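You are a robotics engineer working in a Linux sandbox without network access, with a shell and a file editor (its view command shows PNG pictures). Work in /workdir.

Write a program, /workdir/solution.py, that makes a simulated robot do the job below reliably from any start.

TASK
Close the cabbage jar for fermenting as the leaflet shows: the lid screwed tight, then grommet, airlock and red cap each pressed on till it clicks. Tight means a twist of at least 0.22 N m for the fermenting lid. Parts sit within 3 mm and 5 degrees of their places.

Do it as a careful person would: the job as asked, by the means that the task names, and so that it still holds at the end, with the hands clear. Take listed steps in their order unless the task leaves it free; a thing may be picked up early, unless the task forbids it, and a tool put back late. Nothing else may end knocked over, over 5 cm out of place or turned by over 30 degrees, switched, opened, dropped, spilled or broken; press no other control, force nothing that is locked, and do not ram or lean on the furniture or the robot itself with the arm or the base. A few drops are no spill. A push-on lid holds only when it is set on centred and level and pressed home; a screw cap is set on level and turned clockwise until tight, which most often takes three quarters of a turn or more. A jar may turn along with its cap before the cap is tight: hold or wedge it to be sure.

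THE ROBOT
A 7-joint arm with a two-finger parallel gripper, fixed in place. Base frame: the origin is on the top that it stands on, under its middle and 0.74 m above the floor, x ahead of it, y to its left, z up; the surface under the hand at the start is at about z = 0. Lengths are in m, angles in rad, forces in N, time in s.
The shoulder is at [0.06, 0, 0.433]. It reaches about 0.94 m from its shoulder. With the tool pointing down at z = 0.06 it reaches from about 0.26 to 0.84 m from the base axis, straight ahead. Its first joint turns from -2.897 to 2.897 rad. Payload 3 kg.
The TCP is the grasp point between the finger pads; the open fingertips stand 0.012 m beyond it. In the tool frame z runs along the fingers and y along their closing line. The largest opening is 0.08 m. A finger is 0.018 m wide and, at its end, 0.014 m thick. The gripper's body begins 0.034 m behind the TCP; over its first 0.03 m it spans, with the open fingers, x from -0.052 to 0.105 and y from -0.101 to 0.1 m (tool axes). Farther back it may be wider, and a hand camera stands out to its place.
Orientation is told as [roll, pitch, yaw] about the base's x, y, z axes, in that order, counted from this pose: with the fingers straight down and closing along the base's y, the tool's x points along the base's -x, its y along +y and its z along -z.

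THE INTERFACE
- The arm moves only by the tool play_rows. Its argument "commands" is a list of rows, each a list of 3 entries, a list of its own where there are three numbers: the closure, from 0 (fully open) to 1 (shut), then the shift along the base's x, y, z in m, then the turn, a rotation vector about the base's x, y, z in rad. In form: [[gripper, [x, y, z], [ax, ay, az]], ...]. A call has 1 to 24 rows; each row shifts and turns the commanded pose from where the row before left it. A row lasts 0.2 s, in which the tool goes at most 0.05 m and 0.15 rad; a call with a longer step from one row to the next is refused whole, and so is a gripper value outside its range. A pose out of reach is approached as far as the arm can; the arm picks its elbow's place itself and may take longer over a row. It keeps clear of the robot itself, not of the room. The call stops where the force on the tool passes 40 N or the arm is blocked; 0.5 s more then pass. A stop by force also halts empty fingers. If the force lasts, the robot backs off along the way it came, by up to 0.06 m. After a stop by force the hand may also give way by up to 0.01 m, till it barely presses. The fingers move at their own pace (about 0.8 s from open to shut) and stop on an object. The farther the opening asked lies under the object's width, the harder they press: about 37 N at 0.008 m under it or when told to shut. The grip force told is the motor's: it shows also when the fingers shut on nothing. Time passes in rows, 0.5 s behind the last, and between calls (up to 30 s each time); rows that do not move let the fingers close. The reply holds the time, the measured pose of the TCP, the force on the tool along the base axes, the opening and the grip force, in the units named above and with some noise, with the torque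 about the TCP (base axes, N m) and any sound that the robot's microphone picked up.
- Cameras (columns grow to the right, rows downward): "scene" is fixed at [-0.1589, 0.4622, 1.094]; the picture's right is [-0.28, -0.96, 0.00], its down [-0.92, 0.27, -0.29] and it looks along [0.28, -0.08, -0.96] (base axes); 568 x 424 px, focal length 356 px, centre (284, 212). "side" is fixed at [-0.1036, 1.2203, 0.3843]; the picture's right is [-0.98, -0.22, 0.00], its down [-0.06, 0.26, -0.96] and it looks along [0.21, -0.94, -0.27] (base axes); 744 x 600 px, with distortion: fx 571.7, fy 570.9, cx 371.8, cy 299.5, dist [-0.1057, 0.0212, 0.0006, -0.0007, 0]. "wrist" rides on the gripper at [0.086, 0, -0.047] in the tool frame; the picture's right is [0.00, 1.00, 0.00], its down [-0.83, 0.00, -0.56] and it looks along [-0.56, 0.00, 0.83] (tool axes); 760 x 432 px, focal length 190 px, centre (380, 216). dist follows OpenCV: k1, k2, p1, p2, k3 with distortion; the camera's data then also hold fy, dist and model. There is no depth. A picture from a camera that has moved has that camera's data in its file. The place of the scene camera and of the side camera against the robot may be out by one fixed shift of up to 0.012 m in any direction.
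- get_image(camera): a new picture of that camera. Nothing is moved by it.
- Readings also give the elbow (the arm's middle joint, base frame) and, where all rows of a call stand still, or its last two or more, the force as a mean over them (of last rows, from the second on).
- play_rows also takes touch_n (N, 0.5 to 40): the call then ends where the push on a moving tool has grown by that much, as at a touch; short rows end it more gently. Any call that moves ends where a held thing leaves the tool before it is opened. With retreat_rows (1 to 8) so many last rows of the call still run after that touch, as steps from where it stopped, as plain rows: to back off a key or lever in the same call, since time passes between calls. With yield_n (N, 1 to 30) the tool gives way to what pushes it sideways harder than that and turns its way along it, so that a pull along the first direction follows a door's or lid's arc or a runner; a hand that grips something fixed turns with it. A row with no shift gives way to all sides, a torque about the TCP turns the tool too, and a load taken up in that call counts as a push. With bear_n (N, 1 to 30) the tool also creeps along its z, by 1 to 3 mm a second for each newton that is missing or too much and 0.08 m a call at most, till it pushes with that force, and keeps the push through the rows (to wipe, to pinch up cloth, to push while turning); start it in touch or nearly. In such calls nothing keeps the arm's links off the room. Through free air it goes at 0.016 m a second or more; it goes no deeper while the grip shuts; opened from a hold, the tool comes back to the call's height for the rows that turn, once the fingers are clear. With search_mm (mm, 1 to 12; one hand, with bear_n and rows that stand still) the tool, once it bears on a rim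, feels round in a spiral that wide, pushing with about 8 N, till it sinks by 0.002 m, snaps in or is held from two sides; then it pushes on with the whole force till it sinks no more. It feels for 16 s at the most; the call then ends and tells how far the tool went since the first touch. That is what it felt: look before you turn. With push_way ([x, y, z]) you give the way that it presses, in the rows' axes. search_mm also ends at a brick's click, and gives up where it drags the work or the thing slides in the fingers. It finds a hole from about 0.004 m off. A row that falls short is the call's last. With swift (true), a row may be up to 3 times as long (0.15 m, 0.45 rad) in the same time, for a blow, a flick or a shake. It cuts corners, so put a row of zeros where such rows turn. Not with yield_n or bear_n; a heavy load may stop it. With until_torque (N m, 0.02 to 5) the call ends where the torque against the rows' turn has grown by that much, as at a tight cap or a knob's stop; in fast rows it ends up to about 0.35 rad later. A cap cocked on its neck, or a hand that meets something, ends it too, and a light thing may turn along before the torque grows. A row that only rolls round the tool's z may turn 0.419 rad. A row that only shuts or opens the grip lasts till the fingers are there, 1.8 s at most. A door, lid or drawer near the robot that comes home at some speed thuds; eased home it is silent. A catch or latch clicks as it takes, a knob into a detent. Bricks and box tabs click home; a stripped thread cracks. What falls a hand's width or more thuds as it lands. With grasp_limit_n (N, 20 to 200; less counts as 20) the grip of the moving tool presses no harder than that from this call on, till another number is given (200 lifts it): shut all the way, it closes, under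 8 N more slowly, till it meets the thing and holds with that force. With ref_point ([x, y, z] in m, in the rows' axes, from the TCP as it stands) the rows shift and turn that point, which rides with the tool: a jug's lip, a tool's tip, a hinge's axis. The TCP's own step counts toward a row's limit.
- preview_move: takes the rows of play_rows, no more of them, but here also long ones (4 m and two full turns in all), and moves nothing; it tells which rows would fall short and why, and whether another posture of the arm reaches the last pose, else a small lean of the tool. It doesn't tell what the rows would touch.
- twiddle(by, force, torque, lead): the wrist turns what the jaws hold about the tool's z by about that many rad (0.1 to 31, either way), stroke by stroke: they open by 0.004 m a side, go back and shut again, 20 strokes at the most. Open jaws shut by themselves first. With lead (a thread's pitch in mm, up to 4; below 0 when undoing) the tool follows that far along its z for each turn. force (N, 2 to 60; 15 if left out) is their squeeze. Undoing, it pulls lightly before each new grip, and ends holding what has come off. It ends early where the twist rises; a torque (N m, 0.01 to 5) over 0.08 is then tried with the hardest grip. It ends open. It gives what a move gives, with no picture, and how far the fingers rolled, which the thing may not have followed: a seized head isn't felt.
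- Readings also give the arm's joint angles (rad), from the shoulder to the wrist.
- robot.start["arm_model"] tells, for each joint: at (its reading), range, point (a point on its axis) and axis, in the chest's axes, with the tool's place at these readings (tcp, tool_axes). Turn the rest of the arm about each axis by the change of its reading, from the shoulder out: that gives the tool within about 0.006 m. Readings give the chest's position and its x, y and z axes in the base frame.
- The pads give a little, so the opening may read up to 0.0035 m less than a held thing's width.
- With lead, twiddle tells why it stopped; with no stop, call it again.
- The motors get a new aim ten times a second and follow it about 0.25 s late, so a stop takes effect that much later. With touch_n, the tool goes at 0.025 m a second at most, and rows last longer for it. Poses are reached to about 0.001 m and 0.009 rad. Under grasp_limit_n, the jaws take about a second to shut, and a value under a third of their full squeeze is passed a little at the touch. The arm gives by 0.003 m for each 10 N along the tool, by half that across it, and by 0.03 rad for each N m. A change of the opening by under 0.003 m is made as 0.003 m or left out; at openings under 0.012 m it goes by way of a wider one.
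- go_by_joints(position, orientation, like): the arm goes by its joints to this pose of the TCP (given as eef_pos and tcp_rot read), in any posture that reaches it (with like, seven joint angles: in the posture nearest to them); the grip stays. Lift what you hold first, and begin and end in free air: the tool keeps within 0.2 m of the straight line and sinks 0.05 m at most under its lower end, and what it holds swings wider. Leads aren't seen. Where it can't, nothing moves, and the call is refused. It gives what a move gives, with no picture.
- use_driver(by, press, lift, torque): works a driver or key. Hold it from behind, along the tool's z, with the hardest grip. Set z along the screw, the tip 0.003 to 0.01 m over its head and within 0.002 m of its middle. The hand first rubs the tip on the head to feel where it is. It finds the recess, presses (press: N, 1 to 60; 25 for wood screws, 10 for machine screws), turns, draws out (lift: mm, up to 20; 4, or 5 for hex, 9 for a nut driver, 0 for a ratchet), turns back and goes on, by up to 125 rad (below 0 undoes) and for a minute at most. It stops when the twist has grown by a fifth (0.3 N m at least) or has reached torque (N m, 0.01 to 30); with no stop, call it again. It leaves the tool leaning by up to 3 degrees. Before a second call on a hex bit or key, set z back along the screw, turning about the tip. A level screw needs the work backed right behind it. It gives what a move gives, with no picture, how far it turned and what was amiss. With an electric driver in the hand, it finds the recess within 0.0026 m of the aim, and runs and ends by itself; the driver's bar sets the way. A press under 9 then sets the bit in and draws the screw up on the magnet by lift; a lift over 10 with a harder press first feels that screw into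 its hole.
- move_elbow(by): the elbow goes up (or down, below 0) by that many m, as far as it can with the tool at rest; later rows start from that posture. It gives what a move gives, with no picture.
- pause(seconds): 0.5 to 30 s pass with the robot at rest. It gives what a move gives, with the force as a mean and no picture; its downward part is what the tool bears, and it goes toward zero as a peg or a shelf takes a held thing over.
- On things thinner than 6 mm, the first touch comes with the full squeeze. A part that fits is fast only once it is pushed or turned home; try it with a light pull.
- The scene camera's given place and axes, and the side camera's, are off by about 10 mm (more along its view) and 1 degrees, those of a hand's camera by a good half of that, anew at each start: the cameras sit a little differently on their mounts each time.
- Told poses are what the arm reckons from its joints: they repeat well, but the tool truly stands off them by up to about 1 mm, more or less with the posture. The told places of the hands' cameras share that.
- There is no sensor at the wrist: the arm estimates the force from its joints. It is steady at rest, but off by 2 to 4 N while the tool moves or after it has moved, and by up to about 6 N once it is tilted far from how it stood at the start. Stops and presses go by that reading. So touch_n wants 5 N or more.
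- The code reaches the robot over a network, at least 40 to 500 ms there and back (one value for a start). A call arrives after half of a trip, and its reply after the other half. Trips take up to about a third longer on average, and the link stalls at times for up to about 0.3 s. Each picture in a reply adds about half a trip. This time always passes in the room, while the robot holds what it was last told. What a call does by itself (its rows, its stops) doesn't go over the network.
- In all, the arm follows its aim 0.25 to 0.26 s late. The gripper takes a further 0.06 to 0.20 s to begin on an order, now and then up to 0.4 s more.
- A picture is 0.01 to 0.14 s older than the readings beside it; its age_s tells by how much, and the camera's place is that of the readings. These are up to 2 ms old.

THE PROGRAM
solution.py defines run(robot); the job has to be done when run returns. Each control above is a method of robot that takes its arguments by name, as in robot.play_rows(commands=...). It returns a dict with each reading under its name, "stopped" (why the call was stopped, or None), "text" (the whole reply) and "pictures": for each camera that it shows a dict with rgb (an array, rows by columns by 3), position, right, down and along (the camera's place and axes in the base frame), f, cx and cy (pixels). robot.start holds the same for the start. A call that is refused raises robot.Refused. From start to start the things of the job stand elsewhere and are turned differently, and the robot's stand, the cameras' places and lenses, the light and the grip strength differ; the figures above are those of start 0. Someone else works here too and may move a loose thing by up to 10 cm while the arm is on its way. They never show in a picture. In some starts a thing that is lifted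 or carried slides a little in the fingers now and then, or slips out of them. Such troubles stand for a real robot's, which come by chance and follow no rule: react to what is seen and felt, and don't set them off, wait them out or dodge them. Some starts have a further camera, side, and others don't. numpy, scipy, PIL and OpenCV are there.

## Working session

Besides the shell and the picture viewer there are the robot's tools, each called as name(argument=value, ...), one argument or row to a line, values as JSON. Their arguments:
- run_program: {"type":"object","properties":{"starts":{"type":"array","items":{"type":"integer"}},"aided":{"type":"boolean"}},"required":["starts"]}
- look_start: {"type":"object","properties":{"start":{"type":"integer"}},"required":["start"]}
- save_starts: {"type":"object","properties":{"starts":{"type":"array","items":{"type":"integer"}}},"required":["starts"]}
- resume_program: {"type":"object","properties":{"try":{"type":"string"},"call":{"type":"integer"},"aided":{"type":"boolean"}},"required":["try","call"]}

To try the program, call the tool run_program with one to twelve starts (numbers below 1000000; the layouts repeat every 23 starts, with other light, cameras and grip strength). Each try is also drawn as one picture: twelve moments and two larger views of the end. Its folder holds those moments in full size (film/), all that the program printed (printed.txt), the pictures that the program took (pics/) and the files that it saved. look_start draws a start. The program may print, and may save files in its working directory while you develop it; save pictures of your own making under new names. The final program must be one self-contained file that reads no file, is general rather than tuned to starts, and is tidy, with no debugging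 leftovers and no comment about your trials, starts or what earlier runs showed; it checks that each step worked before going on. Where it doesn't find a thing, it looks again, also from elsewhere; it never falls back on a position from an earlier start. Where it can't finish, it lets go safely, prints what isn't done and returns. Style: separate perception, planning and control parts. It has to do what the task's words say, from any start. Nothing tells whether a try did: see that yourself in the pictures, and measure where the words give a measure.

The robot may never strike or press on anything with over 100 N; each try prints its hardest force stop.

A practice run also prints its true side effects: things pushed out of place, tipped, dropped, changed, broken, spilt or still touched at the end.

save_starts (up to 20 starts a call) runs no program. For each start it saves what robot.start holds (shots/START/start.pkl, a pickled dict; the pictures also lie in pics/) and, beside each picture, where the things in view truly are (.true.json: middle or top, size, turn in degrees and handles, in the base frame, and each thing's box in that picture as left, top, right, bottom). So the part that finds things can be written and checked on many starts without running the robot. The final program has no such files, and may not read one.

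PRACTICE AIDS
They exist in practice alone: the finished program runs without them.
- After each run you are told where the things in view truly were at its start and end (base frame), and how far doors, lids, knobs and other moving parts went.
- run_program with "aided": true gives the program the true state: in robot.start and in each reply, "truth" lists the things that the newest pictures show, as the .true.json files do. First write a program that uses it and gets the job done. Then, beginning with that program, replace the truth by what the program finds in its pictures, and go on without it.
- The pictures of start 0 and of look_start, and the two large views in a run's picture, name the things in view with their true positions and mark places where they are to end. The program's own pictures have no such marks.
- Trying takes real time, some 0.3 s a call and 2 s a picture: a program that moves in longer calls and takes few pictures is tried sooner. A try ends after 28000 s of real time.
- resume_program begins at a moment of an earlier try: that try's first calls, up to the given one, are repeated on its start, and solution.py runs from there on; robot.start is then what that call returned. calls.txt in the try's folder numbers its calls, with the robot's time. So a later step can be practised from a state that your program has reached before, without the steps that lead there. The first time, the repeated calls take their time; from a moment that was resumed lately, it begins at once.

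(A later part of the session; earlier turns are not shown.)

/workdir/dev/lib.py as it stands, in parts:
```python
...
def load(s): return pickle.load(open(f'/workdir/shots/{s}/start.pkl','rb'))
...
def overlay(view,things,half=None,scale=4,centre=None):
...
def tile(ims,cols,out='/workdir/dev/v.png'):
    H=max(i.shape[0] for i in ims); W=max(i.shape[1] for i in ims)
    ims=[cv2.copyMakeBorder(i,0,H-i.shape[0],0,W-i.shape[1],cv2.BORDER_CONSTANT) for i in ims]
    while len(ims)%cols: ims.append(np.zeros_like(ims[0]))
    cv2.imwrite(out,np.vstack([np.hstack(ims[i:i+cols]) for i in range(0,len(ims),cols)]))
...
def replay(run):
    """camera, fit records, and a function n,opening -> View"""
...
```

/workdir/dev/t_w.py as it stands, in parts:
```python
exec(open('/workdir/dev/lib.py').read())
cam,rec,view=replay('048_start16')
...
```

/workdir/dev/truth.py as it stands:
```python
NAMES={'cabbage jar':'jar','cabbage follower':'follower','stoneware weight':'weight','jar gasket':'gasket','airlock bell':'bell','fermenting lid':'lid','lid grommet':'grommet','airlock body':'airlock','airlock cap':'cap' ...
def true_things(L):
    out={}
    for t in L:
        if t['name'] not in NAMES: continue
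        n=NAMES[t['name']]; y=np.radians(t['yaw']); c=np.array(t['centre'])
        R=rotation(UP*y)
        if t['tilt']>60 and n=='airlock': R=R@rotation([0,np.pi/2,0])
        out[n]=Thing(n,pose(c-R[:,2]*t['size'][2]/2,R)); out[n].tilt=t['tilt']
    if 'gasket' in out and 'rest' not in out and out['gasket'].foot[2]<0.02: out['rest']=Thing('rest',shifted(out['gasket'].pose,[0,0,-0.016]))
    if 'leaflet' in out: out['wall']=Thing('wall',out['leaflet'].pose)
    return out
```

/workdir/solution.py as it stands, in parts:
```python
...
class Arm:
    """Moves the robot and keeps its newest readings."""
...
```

run_program(
  starts=[0,1,3,7,12,13,14],
  aided=true,
)

```text
start 0: the program ran to its end; ended at 436 s after 304 calls; force stops 0; side effects: kraut lock on the floor; kraut weight was dropped, not set down; kraut lid was dropped, not set down; kraut follower was dropped, not set down; picture: runs/052_start0/film.png
truly, at the start (base frame, m): cabbage jar middle [0.301, 0.401, 0.075], turned 179.0 degrees; cabbage follower middle [0.205, 0.611, 0.023], turned 84.0 degrees; stoneware weight middle [-0.009, 0.607, 0.014], turned -89.0 degrees; jar gasket middle [0.4, 0.6, 0.018], turned -111.0 degrees; airlock bell middle [0.295, -0.019, 0.018], turned 96.0 degrees; fermenting lid middle [0.376, 0.231, 0.019], turned -98.0 degrees; lid grommet middle [0.155, 0.397, 0.009], turned -143.0 degrees; airlock body middle [0.192, -0.027, 0.018], turned 5.0 degrees; airlock cap middle [0.155, 0.293, 0.006], turned -43.0 degrees; sauerkraut leaflet middle [0.585, 0.156, 0.133], turned -87.0 degrees; airlock block middle [0.21, 0.14, 0.012], turned -90.0 degrees
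truly, at the end (base frame, m): cabbage jar middle [0.301, 0.401, 0.075], turned 179.0 degrees; cabbage follower middle [0.039, 0.455, 0.023], turned -116.0 degrees; stoneware weight middle [0.156, 0.552, 0.014], turned -150.0 degrees; jar gasket middle [0.376, 0.035, 0.002], turned 13.0 degrees; airlock bell middle [0.25, -0.084, 0.018], turned 93.0 degrees; fermenting lid middle [0.0, 0.606, 0.019], turned -139.0 degrees; lid grommet middle [0.213, 0.433, 0.01], turned -85.0 degrees; airlock body middle [0.591, -0.464, -0.722], turned -114.0 degrees; airlock cap middle [0.035, 0.651, 0.028], turned 82.0 degrees
.78 moved [-0.3  2.9  0. ] err [0.9 0.3 0.2] tilt 0/0 w 0.0056
   HEARD thud t 355.6 [0.4061, -0.0224, 0.1646] [0.0, -1.4, 0.3]
DROP gasket (array([-0.004, -0.005,  0.002]), 0)
take lid t 375.9 [0.4236 0.0445 0.22  ]
  pic 44 fit lid 1 conf 0.55 moved [-0.4 -0.2  0. ] err [-0.4 -0.2 -0.4] tilt 0/0 w 0.0578
  pic 45 fit lid 1 conf 0.50 moved [ 0.  -0.2  0. ] err [-0.4 -0.4 -0.4] tilt 0/0 w 0.0384
  pic 45 fit lid 8 conf 0.50 moved [ 0.  -0.2  0. ] err [-0.4 -0.4 -0.4] tilt 0/0 w 0.0384
   HEARD thud t 412.1 [-0.0001, 0.6026, 0.175] [2.7, -1.1, -0.6]
DROP lid (array([0.   , 0.006, 0.019]), 0)
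                                                                                                                                                                                                                                                                                                                                                                                                                                                                                                                                                                                                                                                                                                                                                                                                                                                                                                                                                                                                                                                                                                                                                                                                                                                                                                                                                                                                                                                                                                                                                                                                                                                                                                                                                                                                                                                                                                                                                                            .

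start 1: the program ran to its end; ended at 439 s after 284 calls; force stops 0; side effects: kraut lid was dropped, not set down; kraut weight was dropped, not set down; kraut follower was dropped, not set down; picture: runs/052_start1/film.png
truly, at the start (base frame, m): cabbage jar middle [0.384, 0.254, 0.075], turned 30.0 degrees; cabbage follower middle [0.68, 0.282, 0.023], turned -153.0 degrees; stoneware weight middle [0.711, 0.521, 0.014], turned -83.0 degrees; jar gasket middle [0.768, 0.095, 0.018], turned -128.0 degrees; airlock bell middle [0.329, -0.219, 0.018], turned -61.0 degrees; fermenting lid middle [0.497, -0.05, 0.019], turned -173.0 degrees; lid grommet middle [0.3, -0.158, 0.009], turned 38.0 degrees; airlock body middle [0.575, 0.158, 0.018], turned -15.0 degrees; airlock cap middle [0.427, -0.173, 0.006], turned -139.0 degrees; sauerkraut leaflet middle [0.516, -0.338, 0.133], turned -137.0 degrees; airlock block middle [0.318, 0.021, 0.012], turned -135.0 degrees
truly, at the end (base frame, m): cabbage jar middle [0.384, 0.254, 0.075], turned 30.0 degrees; cabbage follower middle [0.597, 0.298, 0.023], turned -113.0 degrees; stoneware weight middle [0.385, -0.2, 0.041], turned 14.0 degrees; jar gasket middle [0.544, 0.121, 0.002], turned 174.0 degrees; airlock bell middle [0.388, -0.219, 0.018], turned -59.0 degrees; fermenting lid middle [0.525, -0.059, 0.019], turned -13.0 degrees; lid grommet middle [0.363, 0.082, 0.009], turned 118.0 degrees; airlock body middle [0.311, -0.074, 0.018], turned -142.0 degrees; airlock cap middle [0.386, 0.014, 0.006], turned -107.0 degrees; airlock block middle [0.318, 0.021, 0.012], turned -135.0 degrees; sauerkraut leaflet middle [0.516, -0.338, 0.133], turned -137.0 degrees; gasket rest middle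 [0.768, 0.095, 0.008], turned -128.0 degrees
 conf 0.84 moved [-1.  -0.4  0. ] err [0.8 0.9 0.3] tilt 0/0 w 0.0271
  pic 40 fit gasket 1 conf 0.82 moved [0.1 1.3 0. ] err [0.9 0.2 0.3] tilt 0/0 w 0.0069
   HEARD thud t 371.7 [0.5477, 0.1878, 0.1789] [0.1, -0.8, -0.4]
DROP gasket (array([-0.016,  0.001,  0.002]), 0)
take lid t 387.5 [0.5601 0.1206 0.2199]
  pic 44 fit lid 1 conf 0.54 moved [0.3 0.3 0. ] err [ 0.3  0.3 -0.4] tilt 0/0 w 0.0575
  pic 45 fit lid 1 conf 0.61 moved [-0.4  0.1  0. ] err [-0.1  0.4 -0.4] tilt 0/0 w 0.0384
   HEARD thud t 415.6 [0.522, -0.0593, 0.167] [-1.0, 1.2, -0.7]
DROP lid (array([0.005, 0.001, 0.019]), 0)
                                                                                                                                                                                                                                                                                                                                                                                                                                                                                                                                                                                                                                                                                                                                                                                                                                                                                                                                                                                                                                                                                                                                                                                                                                                                                                                                                                                                                                                                                                                                                                                                                                                                                                                                                                                                                            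                                                                                                                                                .

start 3: the program crashed; ended at 262 s after 167 calls; force stops 0; side effects: none; picture: runs/052_start3/film.png
truly, at the start (base frame, m): cabbage jar middle [0.681, 0.118, 0.075], turned -72.0 degrees; cabbage follower middle [0.537, 0.405, 0.023], turned 116.0 degrees; stoneware weight middle [0.715, 0.531, 0.014], turned 38.0 degrees; jar gasket middle [0.774, 0.381, 0.018], turned -140.0 degrees; airlock bell middle [0.459, 0.191, 0.018], turned -114.0 degrees; fermenting lid middle [0.49, 0.021, 0.019], turned -134.0 degrees; lid grommet middle [0.446, 0.319, 0.009], turned -89.0 degrees; airlock body middle [0.195, 0.122, 0.018], turned -79.0 degrees; airlock cap middle [0.358, -0.115, 0.006], turned 122.0 degrees; airlock block middle [0.318, 0.092, 0.012], turned -135.0 degrees; sauerkraut leaflet middle [0.503, -0.266, 0.133], turned -138.0 degrees
truly, at the end (base frame, m): cabbage jar middle [0.681, 0.118, 0.075], turned -72.0 degrees; cabbage follower middle [0.253, 0.109, 0.038], turned 139.0 degrees; stoneware weight middle [0.715, 0.531, 0.014], turned 38.0 degrees; jar gasket middle [0.774, 0.381, 0.018], turned -140.0 degrees; airlock bell middle [0.184, 0.142, 0.01], turned -126.0 degrees; fermenting lid middle [0.49, 0.021, 0.019], turned -134.0 degrees; lid grommet middle [0.468, 0.373, 0.009], turned -68.0 degrees; airlock body middle [0.049, 0.328, 0.018], turned -58.0 degrees; airlock cap middle [0.535, -0.063, 0.006], turned 84.0 degrees; airlock block middle [0.319, 0.091, 0.012], turned -135.0 degrees; sauerkraut leaflet middle [0.503, -0.266, 0.133], turned -138.0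 degrees
] tilt 0/0 w 0.0450
  pic 13 fit grommet 1 conf 0.74 moved [-0.1  0.3  0. ] err [ 0.  -0.3 -0.1] tilt 0/0 w 0.0192
   HEARD thud t 105.5 [0.4042, 0.3048, 0.1731] [0.1, -2.2, -0.6]
DROP grommet (array([0.068, 0.073, 0.009]), 180)
take follower t 121.9 [0.3998 0.2995 0.2199]
  pic 17 fit follower 1 conf 0.51 moved [-0.2 -0.5  0. ] err [-0.2 -0.5 -0.5] tilt 0/0 w 0.0359
  pic 18 fit follower 1 conf 0.58 moved [-0.7 -0.4  0. ] err [-0.9  0.1 -0.5] tilt 0/0 w 0.0152
   HEARD thud t 149.5 [0.2686, 0.0865, 0.1681] [1.2, -0.4, 0.5]
DROP follower (array([-0.018,  0.022,  0.038]), 16)
take cap t 166.6 [0.3948 0.1268 0.22  ]
  pic 22 fit cap 1 conf 0.84 moved [-0.5 -0.8  0. ] err [-0.5 -0.8  0. ] tilt 0/0 w 0.0617
  pic 23 fit cap 1 conf 0.88 moved [-0.5 -0.9  0. ] err [-0.  -0.8 -0. ] tilt 0/0 w 0.0410
   HEARD thud t 189.9 [0.531, 0.0204, 0.1865] [0.4, -2.0, -0.4]
DROP cap (array([ 0.007, -0.082,  0.006]), 180)
take bell t 214.3 [0.5282 0.0197 0.2204]
  pic 27 fit bell 1 conf 0.87 moved [ 0.2 -0.2  0. ] err [ 0.2 -0.2 -0.5] tilt 0/0 w 0.0410
  pic 28 fit bell 1 conf 0.68 moved [-0.  -0.4  0. ] err [-0.9 -0.6 -0.5] tilt 0/0 w 0.0202
   HEARD thud t 240.5 [0.2961, 0.0718, 0.1924] [-0.1, -1.6, -0.6]
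DROP bell (array([-0.105,  0.072,  0.01 ]), 89)
Traceback (most recent call last):
  File "solution.py", line 1898, in run
    grips,direct=plan_grips(job.planner,job.things[name]); job.take(name,grips)
                 ~~~~~~~~~~^^^^^^^^^^^^^^^^^^^^^^^^^^^^^^
  File "solution.py", line 1132, in plan_grips
    direct = planner.rank(moves_with(onward_costs(planner, thing), thing.pose, PICK_RISE), [thing.name])
                                     ~~~~~~~~~~~~^^^^^^^^^^^^^^^^
  File "solution.py", line 1127, in onward_costs
    return {move.hold: move.cost for move in reversed(plan_settings(planner, thing.name, working_holds(thing)))}
                                                      ~~~~~~~~~~~~~^^^^^^^^^^^^^^^^^^^^^^^^^^^^^^^^^^^^^^^^^^^
  File "solution.py", line 1119, in plan_settings
    placed = place_on_jar(planner.things, name, HANDLING[name].let_go)
  File "solution.py", line 1098, in place_on_jar
    x, y, _ = things["follower" if name == "weight" else "jar"].foot
              ~~~~~~^^^^^^^^^^^^^^^^^^^^^^^^^^^^^^^^^^^^^^^^^^^
KeyError: 'follower'

start 7: the program crashed; ended at 261 s after 161 calls; force stops 0; side effects: none; picture: runs/052_start7/film.png
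truly, at the start (base frame, m): cabbage jar middle [0.425, 0.15, 0.075], turned -111.0 degrees; cabbage follower middle [0.224, 0.053, 0.023], turned 171.0 degrees; stoneware weight middle [0.029, 0.403, 0.014], turned -121.0 degrees; jar gasket middle [0.3, 0.406, 0.018], turned -29.0 degrees; airlock bell middle [0.442, -0.204, 0.018], turned -126.0 degrees; fermenting lid middle [0.575, 0.022, 0.019], turned -35.0 degrees; lid grommet middle [0.356, -0.083, 0.009], turned 0.0 degrees; airlock body middle [0.709, -0.207, 0.018], turned 122.0 degrees; airlock cap middle [0.665, -0.086, 0.006], turned -140.0 degrees; gasket rest middle [0.3, 0.406, 0.008], turned -29.0 degrees
truly, at the end (base frame, m): cabbage jar middle [0.425, 0.15, 0.075], turned -111.0 degrees; cabbage follower middle [0.252, 0.34, 0.041], turned -130.0 degrees; stoneware weight middle [0.029, 0.403, 0.014], turned -121.0 degrees; jar gasket middle [0.301, 0.406, 0.018], turned -29.0 degrees; airlock bell middle [0.641, -0.077, 0.01], turned 77.0 degrees; fermenting lid middle [0.575, 0.022, 0.019], turned -35.0 degrees; lid grommet middle [0.539, -0.295, 0.009], turned -68.0 degrees; airlock body middle [0.709, -0.207, 0.018], turned 122.0 degrees; airlock cap middle [0.701, 0.442, 0.009], turned -124.0 degrees; airlock block middle [0.474, -0.106, 0.012], turned -45.0 degrees; sauerkraut leaflet middle [0.818, 0.057, 0.133], turned -44.0 degrees
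-0.3 -0.1] tilt 0/0 w 0.0451
  pic 13 fit grommet 1 conf 0.70 moved [ 0.3 -0.1  0. ] err [-2.  -0.4 -0.1] tilt 0/0 w 0.0190
   HEARD thud t 104.4 [0.5849, -0.2226, 0.1603] [0.8, 1.2, -1.9]
DROP grommet (array([-0.041, -0.075,  0.009]), 180)
take follower t 124.0 [ 0.5794 -0.2201  0.2201]
  pic 17 fit follower 1 conf 0.62 moved [-1.4  0.7  0. ] err [-1.4  0.7 -0.5] tilt 0/0 w 0.0280
  pic 18 fit follower 1 conf 0.64 moved [0.  1.2 0. ] err [-0.4  0.9 -0.5] tilt 0/0 w 0.0151
   HEARD thud t 155.2 [0.2559, 0.344, 0.1935] [2.7, 3.1, -1.1]
DROP follower (array([-0.003, -0.004,  0.041]), 20)
take cap t 170.9 [0.2553 0.3433 0.2199]
  pic 22 fit cap 1 conf 0.78 moved [-0.6  0.5  0. ] err [-0.6  0.5  0. ] tilt 0/0 w 0.0619
  pic 23 fit cap 1 conf 0.78 moved [0.3 0.6 0. ] err [-1.3  1.1 -0. ] tilt 0/0 w 0.0409
   HEARD thud t 201.9 [0.6151, 0.0272, 0.1765] [3.6, 1.4, -2.1]
DROP cap (array([0.091, 0.415, 0.009]), 99)
take bell t 219.4 [0.61   0.0271 0.2201]
  pic 27 fit bell 1 conf 0.86 moved [-0.8  0.9  0. ] err [-0.8  0.9 -0.5] tilt 0/0 w 0.0409
  pic 28 fit bell 1 conf 0.72 moved [0.4 0.2 0. ] err [-0.4  1.  -0.5] tilt 0/0 w 0.0202
   HEARD thud t 243.8 [0.4931, -0.0663, 0.1717] [0.4, 0.1, -1.4]
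DROP bell (array([ 0.156, -0.012,  0.01 ]), 89)
Traceback (most recent call last):
  File "solution.py", line 1898, in run
    grips,direct=plan_grips(job.planner,job.things[name]); job.take(name,grips)
                 ~~~~~~~~~~^^^^^^^^^^^^^^^^^^^^^^^^^^^^^^
  File "solution.py", line 1132, in plan_grips
    direct = planner.rank(moves_with(onward_costs(planner, thing), thing.pose, PICK_RISE), [thing.name])
                                     ~~~~~~~~~~~~^^^^^^^^^^^^^^^^
  File "solution.py", line 1127, in onward_costs
    return {move.hold: move.cost for move in reversed(plan_settings(planner, thing.name, working_holds(thing)))}
                                                      ~~~~~~~~~~~~~^^^^^^^^^^^^^^^^^^^^^^^^^^^^^^^^^^^^^^^^^^^
  File "solution.py", line 1119, in plan_settings
    placed = place_on_jar(planner.things, name, HANDLING[name].let_go)
  File "solution.py", line 1098, in place_on_jar
    x, y, _ = things["follower" if name == "weight" else "jar"].foot
              ~~~~~~^^^^^^^^^^^^^^^^^^^^^^^^^^^^^^^^^^^^^^^^^^^
KeyError: 'follower'

start 12: the program crashed; ended at 250 s after 155 calls; force stops 0; side effects: none; picture: runs/052_start12/film.png
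truly, at the start (base frame, m): cabbage jar middle [0.689, 0.12, 0.075], turned -54.0 degrees; cabbage follower middle [0.451, 0.361, 0.023], turned -131.0 degrees; stoneware weight middle [0.721, 0.53, 0.014], turned -68.0 degrees; jar gasket middle [0.818, 0.308, 0.018], turned -116.0 degrees; airlock bell middle [0.298, -0.02, 0.018], turned 155.0 degrees; fermenting lid middle [0.486, -0.069, 0.019], turned 130.0 degrees; lid grommet middle [0.615, -0.03, 0.009], turned 76.0 degrees; airlock body middle [0.489, 0.16, 0.018], turned -17.0 degrees; airlock cap middle [0.316, -0.166, 0.006], turned -107.0 degrees; airlock block middle [0.389, 0.021, 0.012], turned -135.0 degrees
truly, at the end (base frame, m): cabbage jar middle [0.689, 0.12, 0.075], turned -54.0 degrees; cabbage follower middle [0.357, -0.081, 0.036], turned 73.0 degrees; stoneware weight middle [0.721, 0.53, 0.014], turned -68.0 degrees; jar gasket middle [0.818, 0.308, 0.018], turned -116.0 degrees; airlock bell middle [0.514, -0.085, 0.032], turned 148.0 degrees; fermenting lid middle [0.486, -0.069, 0.019], turned 130.0 degrees; lid grommet middle [0.615, -0.03, 0.009], turned 78.0 degrees; airlock body middle [0.489, 0.16, 0.018], turned -17.0 degrees; airlock cap middle [0.493, -0.022, 0.028], turned -169.0 degrees; airlock block middle [0.389, 0.021, 0.012], turned -135.0 degrees; sauerkraut leaflet middle [0.534, -0.339, 0.133], turned -129.0 degrees
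s [-4.5  0.1  0.9] [ 0.29 -0.07 -0.01] []
take grommet t 87.0 [ 0.3877 -0.1606  0.3402]
  pic 18 fit grommet 1 conf 0.65 moved [0.  0.1 0. ] err [ 0.4  0.4 -0.1] tilt 0/0 w 0.0450
   stop t 128.7 [0.6154, -0.0295, 0.021] [1.6, -0.1, 1.1] stopped in row 1: the held thing left the tool; the commanded pose is 
DROP setback grommet it has slipped out of the fingers
take follower t 132.6 [ 0.6149 -0.0296  0.0711]
  pic 19 fit follower 1 conf 0.58 moved [-0.1  0.2  0. ] err [ 0.1  0.9 -0.5] tilt 0/0 w 0.0352
  pic 20 fit follower 1 conf 0.61 moved [0.3 1.2 0. ] err [ 0.4  1.1 -0.5] tilt 0/0 w 0.0152
DROP follower (array([ 0.007, -0.037,  0.036]), 15)
take cap t 174.7 [ 0.4116 -0.0515  0.2197]
  pic 24 fit cap 1 conf 0.80 moved [-0.4  0.   0. ] err [-0.4  0.   0. ] tilt 0/0 w 0.0620
  pic 25 fit cap 1 conf 0.79 moved [-0.8  0.3  0. ] err [-0.2  0.4  0. ] tilt 0/0 w 0.0410
DROP cap (array([0.002, 0.012, 0.028]), 0)
take bell t 211.2 [ 0.4904 -0.0344  0.2199]
  pic 29 fit bell 1 conf 0.73 moved [0.7 0.  0. ] err [ 0.7  0.  -0.5] tilt 0/0 w 0.0410
  pic 30 fit bell 1 conf 0.67 moved [-0.8  0.8  0. ] err [-0.1 -0.1 -0.5] tilt 0/1 w 0.0200
   HEARD thud t 235.5 [0.4836, -0.1067, 0.1633] [0.6, 0.3, 0.2]
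DROP bell (array([0.023, 0.023, 0.032]), 90)
Traceback (most recent call last):
  File "solution.py", line 1898, in run
    grips,direct=plan_grips(job.planner,job.things[name]); job.take(name,grips)
                 ~~~~~~~~~~^^^^^^^^^^^^^^^^^^^^^^^^^^^^^^
  File "solution.py", line 1132, in plan_grips
    direct = planner.rank(moves_with(onward_costs(planner, thing), thing.pose, PICK_RISE), [thing.name])
                                     ~~~~~~~~~~~~^^^^^^^^^^^^^^^^
  File "solution.py", line 1127, in onward_costs
    return {move.hold: move.cost for move in reversed(plan_settings(planner, thing.name, working_holds(thing)))}
                                                      ~~~~~~~~~~~~~^^^^^^^^^^^^^^^^^^^^^^^^^^^^^^^^^^^^^^^^^^^
  File "solution.py", line 1119, in plan_settings
    placed = place_on_jar(planner.things, name, HANDLING[name].let_go)
  File "solution.py", line 1098, in place_on_jar
    x, y, _ = things["follower" if name == "weight" else "jar"].foot
              ~~~~~~^^^^^^^^^^^^^^^^^^^^^^^^^^^^^^^^^^^^^^^^^^^
KeyError: 'follower'

start 13: the program ran to its end; ended at 385 s after 244 calls; force stops 0; side effects: none; picture: runs/052_start13/film.png
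truly, at the start (base frame, m): cabbage jar middle [0.509, -0.013, 0.075], turned 128.0 degrees; cabbage follower middle [0.369, 0.239, 0.023], turned -166.0 degrees; stoneware weight middle [0.585, 0.309, 0.014], turned -52.0 degrees; jar gasket middle [0.736, 0.075, 0.018], turned -111.0 degrees; airlock bell middle [0.378, -0.046, 0.018], turned -130.0 degrees; fermenting lid middle [0.375, -0.219, 0.019], turned -135.0 degrees; lid grommet middle [0.217, -0.312, 0.009], turned -16.0 degrees; airlock body middle [0.241, -0.048, 0.018], turned 49.0 degrees; airlock cap middle [0.23, -0.228, 0.006], turned -44.0 degrees
truly, at the end (base frame, m): cabbage jar middle [0.509, -0.013, 0.075], turned 128.0 degrees; cabbage follower middle [0.439, 0.258, 0.023], turned -26.0 degrees; stoneware weight middle [0.61, 0.244, 0.014], turned -32.0 degrees; jar gasket middle [0.339, 0.118, 0.002], turned -129.0 degrees; airlock bell middle [0.343, -0.194, 0.04], turned 132.0 degrees; fermenting lid middle [0.375, -0.219, 0.019], turned -135.0 degrees; lid grommet middle [0.494, 0.147, 0.012], turned 9.0 degrees; airlock body middle [0.398, -0.185, 0.04], turned 59.0 degrees; airlock cap middle [0.293, -0.201, 0.017], turned 128.0 degrees; airlock block middle [0.247, -0.12, 0.012], turned -135.0 degrees; gasket rest middle [0.737, 0.075, 0.008], turned -111.0 degrees
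.1  0.2  0. ] err [ 1.2  1.2 -0.2] tilt 90/90 w 0.0357
   HEARD thud t 320.2 [0.3971, -0.1846, 0.1811] [1.1, 0.6, 1.2]
DROP airlock (array([ 0.019, -0.012,  0.04 ]), 90)
take gasket t 333.9 [ 0.3789 -0.1729  0.2199]
  pic 42 fit gasket 1 conf 0.91 moved [-0.6  0.2  0. ] err [0.4 0.7 0.3] tilt 0/0 w 0.0266
  pic 43 fit gasket 1 conf 0.74 moved [-0.4 -1.4  0. ] err [-0.1  1.3  0.4] tilt 0/0 w 0.0055
   HEARD thud t 365.1 [0.4002, 0.0867, 0.1601] [-0.9, 1.0, 0.4]
DROP gasket (array([-0.001, -0.002,  0.002]), 0)
take lid t 380.8 [0.3913 0.1386 0.2201]
DROP setback lid the arm finds no way there
                                                                                                                                                                                                                                                                                                                                                                                                                                                                                                                                                                                                                                                                                                                                                                                                                                                                                                                                                                                                                                                                                                                                                                                                                                                                                                                                                                                                                                                                                                                                                                                                                                                                                                                                                                                                                                                                          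                                                                                                  .

start 14: the program ran to its end; ended at 437 s after 259 calls; force stops 0; side effects: none; picture: runs/052_start14/film.png
truly, at the start (base frame, m): cabbage jar middle [0.528, -0.041, 0.075], turned 83.0 degrees; cabbage follower middle [0.391, 0.195, 0.023], turned -171.0 degrees; stoneware weight middle [0.529, 0.307, 0.014], turned 134.0 degrees; jar gasket middle [0.756, 0.052, 0.018], turned -105.0 degrees; airlock bell middle [0.298, -0.023, 0.018], turned 102.0 degrees; fermenting lid middle [0.425, -0.205, 0.019], turned -134.0 degrees; lid grommet middle [0.248, -0.336, 0.009], turned 69.0 degrees; airlock body middle [0.272, 0.076, 0.018], turned 152.0 degrees; airlock cap middle [0.246, -0.249, 0.006], turned 130.0 degrees; gasket rest middle [0.756, 0.052, 0.008], turned -105.0 degrees
truly, at the end (base frame, m): cabbage jar middle [0.528, -0.041, 0.075], turned 83.0 degrees; cabbage follower middle [0.494, 0.158, 0.023], turned -11.0 degrees; stoneware weight middle [0.342, -0.364, 0.014], turned 73.0 degrees; jar gasket middle [0.338, 0.083, 0.002], turned 175.0 degrees; airlock bell middle [0.291, -0.262, 0.01], turned 117.0 degrees; fermenting lid middle [0.425, -0.205, 0.019], turned -134.0 degrees; lid grommet middle [0.671, 0.184, 0.009], turned 33.0 degrees; airlock body middle [0.37, -0.335, 0.032], turned 67.0 degrees; airlock cap middle [0.471, -0.215, 0.028], turned -65.0 degrees; airlock block middle [0.247, -0.12, 0.012], turned -135.0 degrees; gasket rest middle [0.756, 0.052, 0.008], turned -105.0 degrees
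.2] tilt 90/90 w 0.0475
  pic 38 fit airlock 1 conf 0.78 moved [0. 0. 0.] err [ 1.2 -0.4 -0.1] tilt 90/90 w 0.0354
   HEARD thud t 367.5 [0.3981, -0.217, 0.1787] [-2.2, 0.6, -2.2]
DROP airlock (array([-0.026, -0.119,  0.032]), 90)
take gasket t 384.6 [ 0.3965 -0.2164  0.2197]
  pic 42 fit gasket 1 conf 0.88 moved [-1.5 -0.2  0. ] err [ 0.5 -0.3  0.3] tilt 0/0 w 0.0269
  pic 43 fit gasket 1 conf 0.60 moved [-0.7 -0.8  0. ] err [ 0.8 -0.1  0.3] tilt 0/0 w 0.0068
DROP gasket (array([-0.002,  0.003,  0.002]), 0)
take lid t 432.8 [0.4036 0.0947 0.2196]
DROP setback lid the arm finds no way there
                                                                                                                                                                                                                                                                                                                                                                                                                                                                                                                                                                                                                                                                                                                                                                                                                                                                                                                                                                                                                                                                                                                                                                                                                                                                                                                                                                                                                                                                                                                                                                                                                                                                                                                                                                                                                                                                          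                                                                                                  .
```

```bash
cd /workdir; grep -n "^ *[0-9]" runs/052_start12/calls.txt | awk '$0 ~ /12[3-9]\.[0-9]|13[0-3]\.[0-9]/' | cut -c1-260 | head; head -3 runs/052_start12/calls.txt | cut -c1-200; for s in 0 1 3 7 12 13 14; do echo "-- $s"; grep -h "DROP" runs/052_start$s/printed.txt | sed 's/DROP //; s/array//' | tr '\n' ';' | tr -s ' ' | cut -c1-900; echo; done
```

```text
62:62 125.8 s play_rows
63:63 126.6 s play_rows
64:64 127.4 s play_rows
65:65 128.7 s play_rows
66:66 129.9 s play_rows
67:67 132.6 s play_rows
68:68 133.9 s play_rows
1 1.7 s go_by_joints
2 3.4 s go_by_joints
3 4.4 s play_rows
-- 0
grommet (([ 0.113, -0.027, 0.01 ]), 64);follower (([-0.001, -0.005, 0.023]), 0);cap (([-0.007, -0.019, 0.037]), 30);setback bell it is not in the hand;weight (([-0.004, -0.008, 0.014]), 0);airlock (([ 0.184, -0.672, -0.722]), 90);gasket (([-0.004, -0.005, 0.002]), 0);lid (([0. , 0.006, 0.019]), 0);

-- 1
grommet (([-0.117, -0.018, 0.009]), 180);follower (([-0.003, -0.002, 0.023]), 0);cap (([-0.071, 0.026, 0.006]), 180);setback bell it is not in the hand;weight (([ 0.005, -0. , 0.041]), 44);airlock (([-0.154, -0.026, 0.018]), 90);gasket (([-0.016, 0.001, 0.002]), 0);lid (([0.005, 0.001, 0.019]), 0);

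-- 3
grommet (([0.068, 0.073, 0.009]), 180);follower (([-0.018, 0.022, 0.038]), 16);cap (([ 0.007, -0.082, 0.006]), 180);bell (([-0.105, 0.072, 0.01 ]), 89);

-- 7
grommet (([-0.041, -0.075, 0.009]), 180);follower (([-0.003, -0.004, 0.041]), 20);cap (([0.091, 0.415, 0.009]), 99);bell (([ 0.156, -0.012, 0.01 ]), 89);

-- 12
setback grommet it has slipped out of the fingers;follower (([ 0.007, -0.037, 0.036]), 15);cap (([0.002, 0.012, 0.028]), 0);bell (([0.023, 0.023, 0.032]), 90);

-- 13
grommet (([-0.006, -0.033, 0.012]), 90);follower (([-0.001, -0.002, 0.023]), 0);cap (([-0.062, 0.017, 0.018]), 143);bell (([-0.007, 0.006, 0.04 ]), 0);weight (([0.01 , 0.004, 0.014]), 0);airlock (([ 0.019, -0.012, 0.04 ]), 90);gasket (([-0.001, -0.002, 0.002]), 0);setback lid the arm finds no way there;

-- 14
grommet (([0.131, 0.024, 0.009]), 180);follower (([-0.006, -0.002, 0.023]), 0);cap (([0.008, 0.012, 0.038]), 32);bell (([-0.109, -0.035, 0.01 ]), 90);weight (([ 0.002, -0.004, 0.014]), 0);airlock (([-0.026, -0.119, 0.032]), 90);gasket (([-0.002, 0.003, 0.002]), 0);setback lid the arm finds no way there;
```

```bash
cd /workdir; for s in 0 1; do grep -B4 -A2 "setback bell" runs/052_start$s/printed.txt | cut -c1-170; done
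cat > dev/probe_g.py <<'EOF'
def run(robot):
    arm=Arm(robot); arm.closure=1-0.045/0.08
    def show(tag):
        r=arm.reply; u=[t for t in r.get('truth',[]) if 'grommet' in t['name']]
        print(tag,r['gripper_width'],r['finger_force'],r['eef_pos'],r['tcp_rot'],r['stopped'],u and (u[0]['centre'],u[0]['tilt']))
    show('start')
    for w in (0.028,0.024,0.022,0.020,0.018,0.018,0.018):
        arm.closure=1-w/0.08
        arm.reply=robot.play_rows(commands=[[arm.closure,[0,0,0],[0,0,0]]]*2); show(w)
    for i in range(2):
        arm.reply=robot.play_rows(commands=[[arm.closure,[0,0,0.004],[0,0,0]]]*8); show('lift')
        o=robot.get_image(camera='wrist'); print([(t['centre'],t['tilt']) for t in o['truth'] if 'grommet' in t['name']])
EOF
cat src/*.py dev/truth.py dev/probe_g.py > solution.py; sed -n 55,66p runs/052_start12/calls.txt
```

```text
   HEARD thud t 201.7 [0.4059, 0.2399, 0.1815] [-0.5, -2.2, -0.6]
DROP cap (array([-0.007, -0.019,  0.037]), 30)
take bell t 215.0 [0.4002 0.2354 0.2199]
  pic 27 fit bell 1 conf 0.81 moved [-0.9 -0.9  0. ] err [-0.9 -0.9 -0.5] tilt 0/0 w 0.0410
DROP setback bell it is not in the hand
take weight t 240.5 [ 0.2966 -0.0197  0.0913]
  pic 29 fit weight 1 conf 0.36 moved [0.8 1.1 0. ] err [0.8 1.1 0. ] tilt 0/0 w 0.0600
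  pic 23 fit cap 1 conf 0.84 moved [-0.1 -0.2  0. ] err [ 0.9 -0.1  0. ] tilt 0/0 w 0.0414
DROP cap (array([-0.071,  0.026,  0.006]), 180)
take bell t 206.4 [ 0.4635 -0.0202  0.2196]
  pic 27 fit bell 1 conf 0.88 moved [0.8 0.3 0. ] err [ 0.8  0.3 -0.5] tilt 0/0 w 0.0409
DROP setback bell it is not in the hand
take weight t 237.4 [ 0.3298 -0.2187  0.0888]
  pic 29 fit weight 1 conf 0.61 moved [0.6 0.7 0. ] err [0.6 0.7 0. ] tilt 0/0 w 0.0596
55 87.0 s play_rows
56 87.1 s get_image
57 116.8 s play_rows
58 118.6 s go_by_joints
59 120.3 s go_by_joints
60 121.3 s play_rows
61 121.5 s get_image
62 125.8 s play_rows
63 126.6 s play_rows
64 127.4 s play_rows
65 128.7 s play_rows
66 129.9 s play_rows
```

resume_program(
  try="052_start12",
  call=63,
  aided=true,
)

```text
start 12: the program ran to its end; ended at 139 s after 11 calls; force stops 0; side effects: kraut grommet is still touched; picture: runs/053_start12/film.png
truly, at the start (base frame, m): cabbage jar middle [0.689, 0.12, 0.075], turned -54.0 degrees; cabbage follower middle [0.451, 0.361, 0.023], turned -131.0 degrees; stoneware weight middle [0.721, 0.53, 0.014], turned -68.0 degrees; jar gasket middle [0.818, 0.308, 0.018], turned -116.0 degrees; airlock bell middle [0.298, -0.02, 0.018], turned 155.0 degrees; fermenting lid middle [0.486, -0.069, 0.019], turned 130.0 degrees; lid grommet middle [0.615, -0.03, 0.009], turned 76.0 degrees; airlock body middle [0.489, 0.16, 0.018], turned -17.0 degrees; airlock cap middle [0.316, -0.166, 0.006], turned -107.0 degrees; airlock block middle [0.389, 0.021, 0.012], turned -135.0 degrees
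truly, at the end (base frame, m): cabbage jar middle [0.689, 0.12, 0.075], turned -54.0 degrees; cabbage follower middle [0.451, 0.361, 0.023], turned -131.0 degrees; stoneware weight middle [0.721, 0.53, 0.014], turned -68.0 degrees; jar gasket middle [0.818, 0.308, 0.018], turned -116.0 degrees; airlock bell middle [0.298, -0.02, 0.018], turned 155.0 degrees; fermenting lid middle [0.486, -0.069, 0.019], turned 130.0 degrees; lid grommet middle [0.614, -0.029, 0.073], turned 79.0 degrees; airlock body middle [0.489, 0.16, 0.018], turned -17.0 degrees; airlock cap middle [0.316, -0.166, 0.006], turned -107.0 degrees; airlock block middle [0.389, 0.021, 0.012], turned -135.0 degrees; sauerkraut leaflet middle [0.534, -0.339, 0.133], turned -129.0 degrees; gasket rest middle [0.818, 0.308, 0.008], turned -116.0 degrees
start 0.045 0.0 [0.615, -0.0294, 0.0213] [-0.005, -0.002, 1.227] None ([0.615, -0.03, 0.009], 0)
0.028 0.028 0.1 [0.6149, -0.0294, 0.0213] [-0.005, -0.002, 1.227] None ([0.615, -0.03, 0.009], 0)
0.024 0.0242 0.6 [0.615, -0.0294, 0.0213] [-0.005, -0.002, 1.227] None ([0.615, -0.03, 0.009], 0)
0.022 0.021 2.6 [0.615, -0.0294, 0.0216] [-0.005, -0.002, 1.227] None ([0.615, -0.029, 0.009], 0)
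0.02 0.02 3.5 [0.615, -0.0295, 0.021] [-0.005, -0.002, 1.227] None ([0.615, -0.029, 0.009], 0)
0.018 0.0178 6.4 [0.6149, -0.0295, 0.021] [-0.005, -0.002, 1.227] stopped in row 2: the held thing left the tool; the commanded pose is now the measured one ([0.615, -0.029, 0.009], 0)
0.018 0.0178 6.6 [0.615, -0.0295, 0.021] [-0.005, -0.002, 1.227] None ([0.615, -0.029, 0.009], 0)
0.018 0.0178 6.2 [0.615, -0.0295, 0.021] [-0.005, -0.002, 1.227] None ([0.615, -0.029, 0.009], 0)
lift 0.0178 6.5 [0.615, -0.0294, 0.0528] [-0.005, -0.003, 1.227] None ([0.615, -0.029, 0.041], 0)
[([0.615, -0.029, 0.041], 0)]
lift 0.0178 6.0 [0.6143, -0.0293, 0.0847] [-0.005, -0.003, 1.227] None ([0.614, -0.029, 0.073], 0)
[([0.614, -0.029, 0.073], 0)]
```

```bash
cd /workdir; awk '$2>225 && $2<242' runs/052_start0/calls.txt | tr '\n' ';'; echo;  awk '$2>222 && $2<238' runs/052_start1/calls.txt | tr '\n' ';'
cat > dev/probe_g.py <<'EOF'
def run(robot):
    arm=Arm(robot)
    def show(tag):
        r=arm.reply; u=[t for t in r.get('truth',[]) if 'bell' in t['name']]
        print(tag,r['clock'],r['gripper_width'],r['finger_force'],r['eef_pos'],r['stopped'],u and (u[0]['centre'],u[0]['tilt']))
    show('start')
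    for w in (0.018,)*6:
        arm.closure=1-w/0.08
        arm.reply=robot.play_rows(commands=[[arm.closure,[0,0,0],[0,0,0]]]*1); show(w)
    for i in range(2):
        arm.reply=robot.play_rows(commands=[[arm.closure,[0,0,0.004],[0,0,0]]]*8); show('lift')
        o=robot.get_image(camera='wrist'); print([(t['centre'],t['tilt']) for t in o['truth'] if 'bell' in t['name']])
EOF
cat src/*.py dev/truth.py dev/probe_g.py > solution.py;
```

```text
149 225.1 s play_rows;150 225.9 s play_rows;151 226.7 s play_rows;152 227.4 s play_rows;153 228.2 s play_rows;154 229.2 s play_rows;155 230.5 s play_rows;156 231.8 s play_rows;157 233.1 s play_rows;158 234.4 s play_rows;159 235.7 s play_rows;160 236.7 s play_rows;161 236.8 s get_image;162 237.8 s play_rows;163 240.5 s play_rows;
139 222.4 s play_rows;140 223.3 s play_rows;141 224.2 s play_rows;142 225.5 s play_rows;143 226.9 s play_rows;144 228.3 s play_rows;145 229.7 s play_rows;146 231.2 s play_rows;147 232.2 s play_rows;148 233.3 s play_rows;149 233.5 s get_image;150 234.7 s play_rows;151 237.4 s play_rows;
```

```bash
cd /workdir; cat > /tmp/dv.py <<'EOF'
exec(open('/workdir/dev/lib.py').read())
ims=[]
for s,names in((1,('cap','grommet')),(3,('cap',)),(12,('cap',)),(0,('grommet',)),(13,('grommet','cap')),(14,('grommet',))):
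    cam,rec,view=replay(f'052_start{s}')
    for d in pickle.load(open(f'runs/052_start{s}/drops.pkl','rb')):
        if d['name'] in names:
            for n in d['views'][:3]:
                im=overlay(view(n,0.08),[],28,4,np.array(d['truth']['centre'])); cv2.putText(im,f"{s} {d['name']} {d['truth']['tilt']}",(2,12),0,0.45,(0,255,255)); ims.append(im)
tile(ims,6)
EOF
python3 /tmp/dv.py
```

```text
(no output)
```

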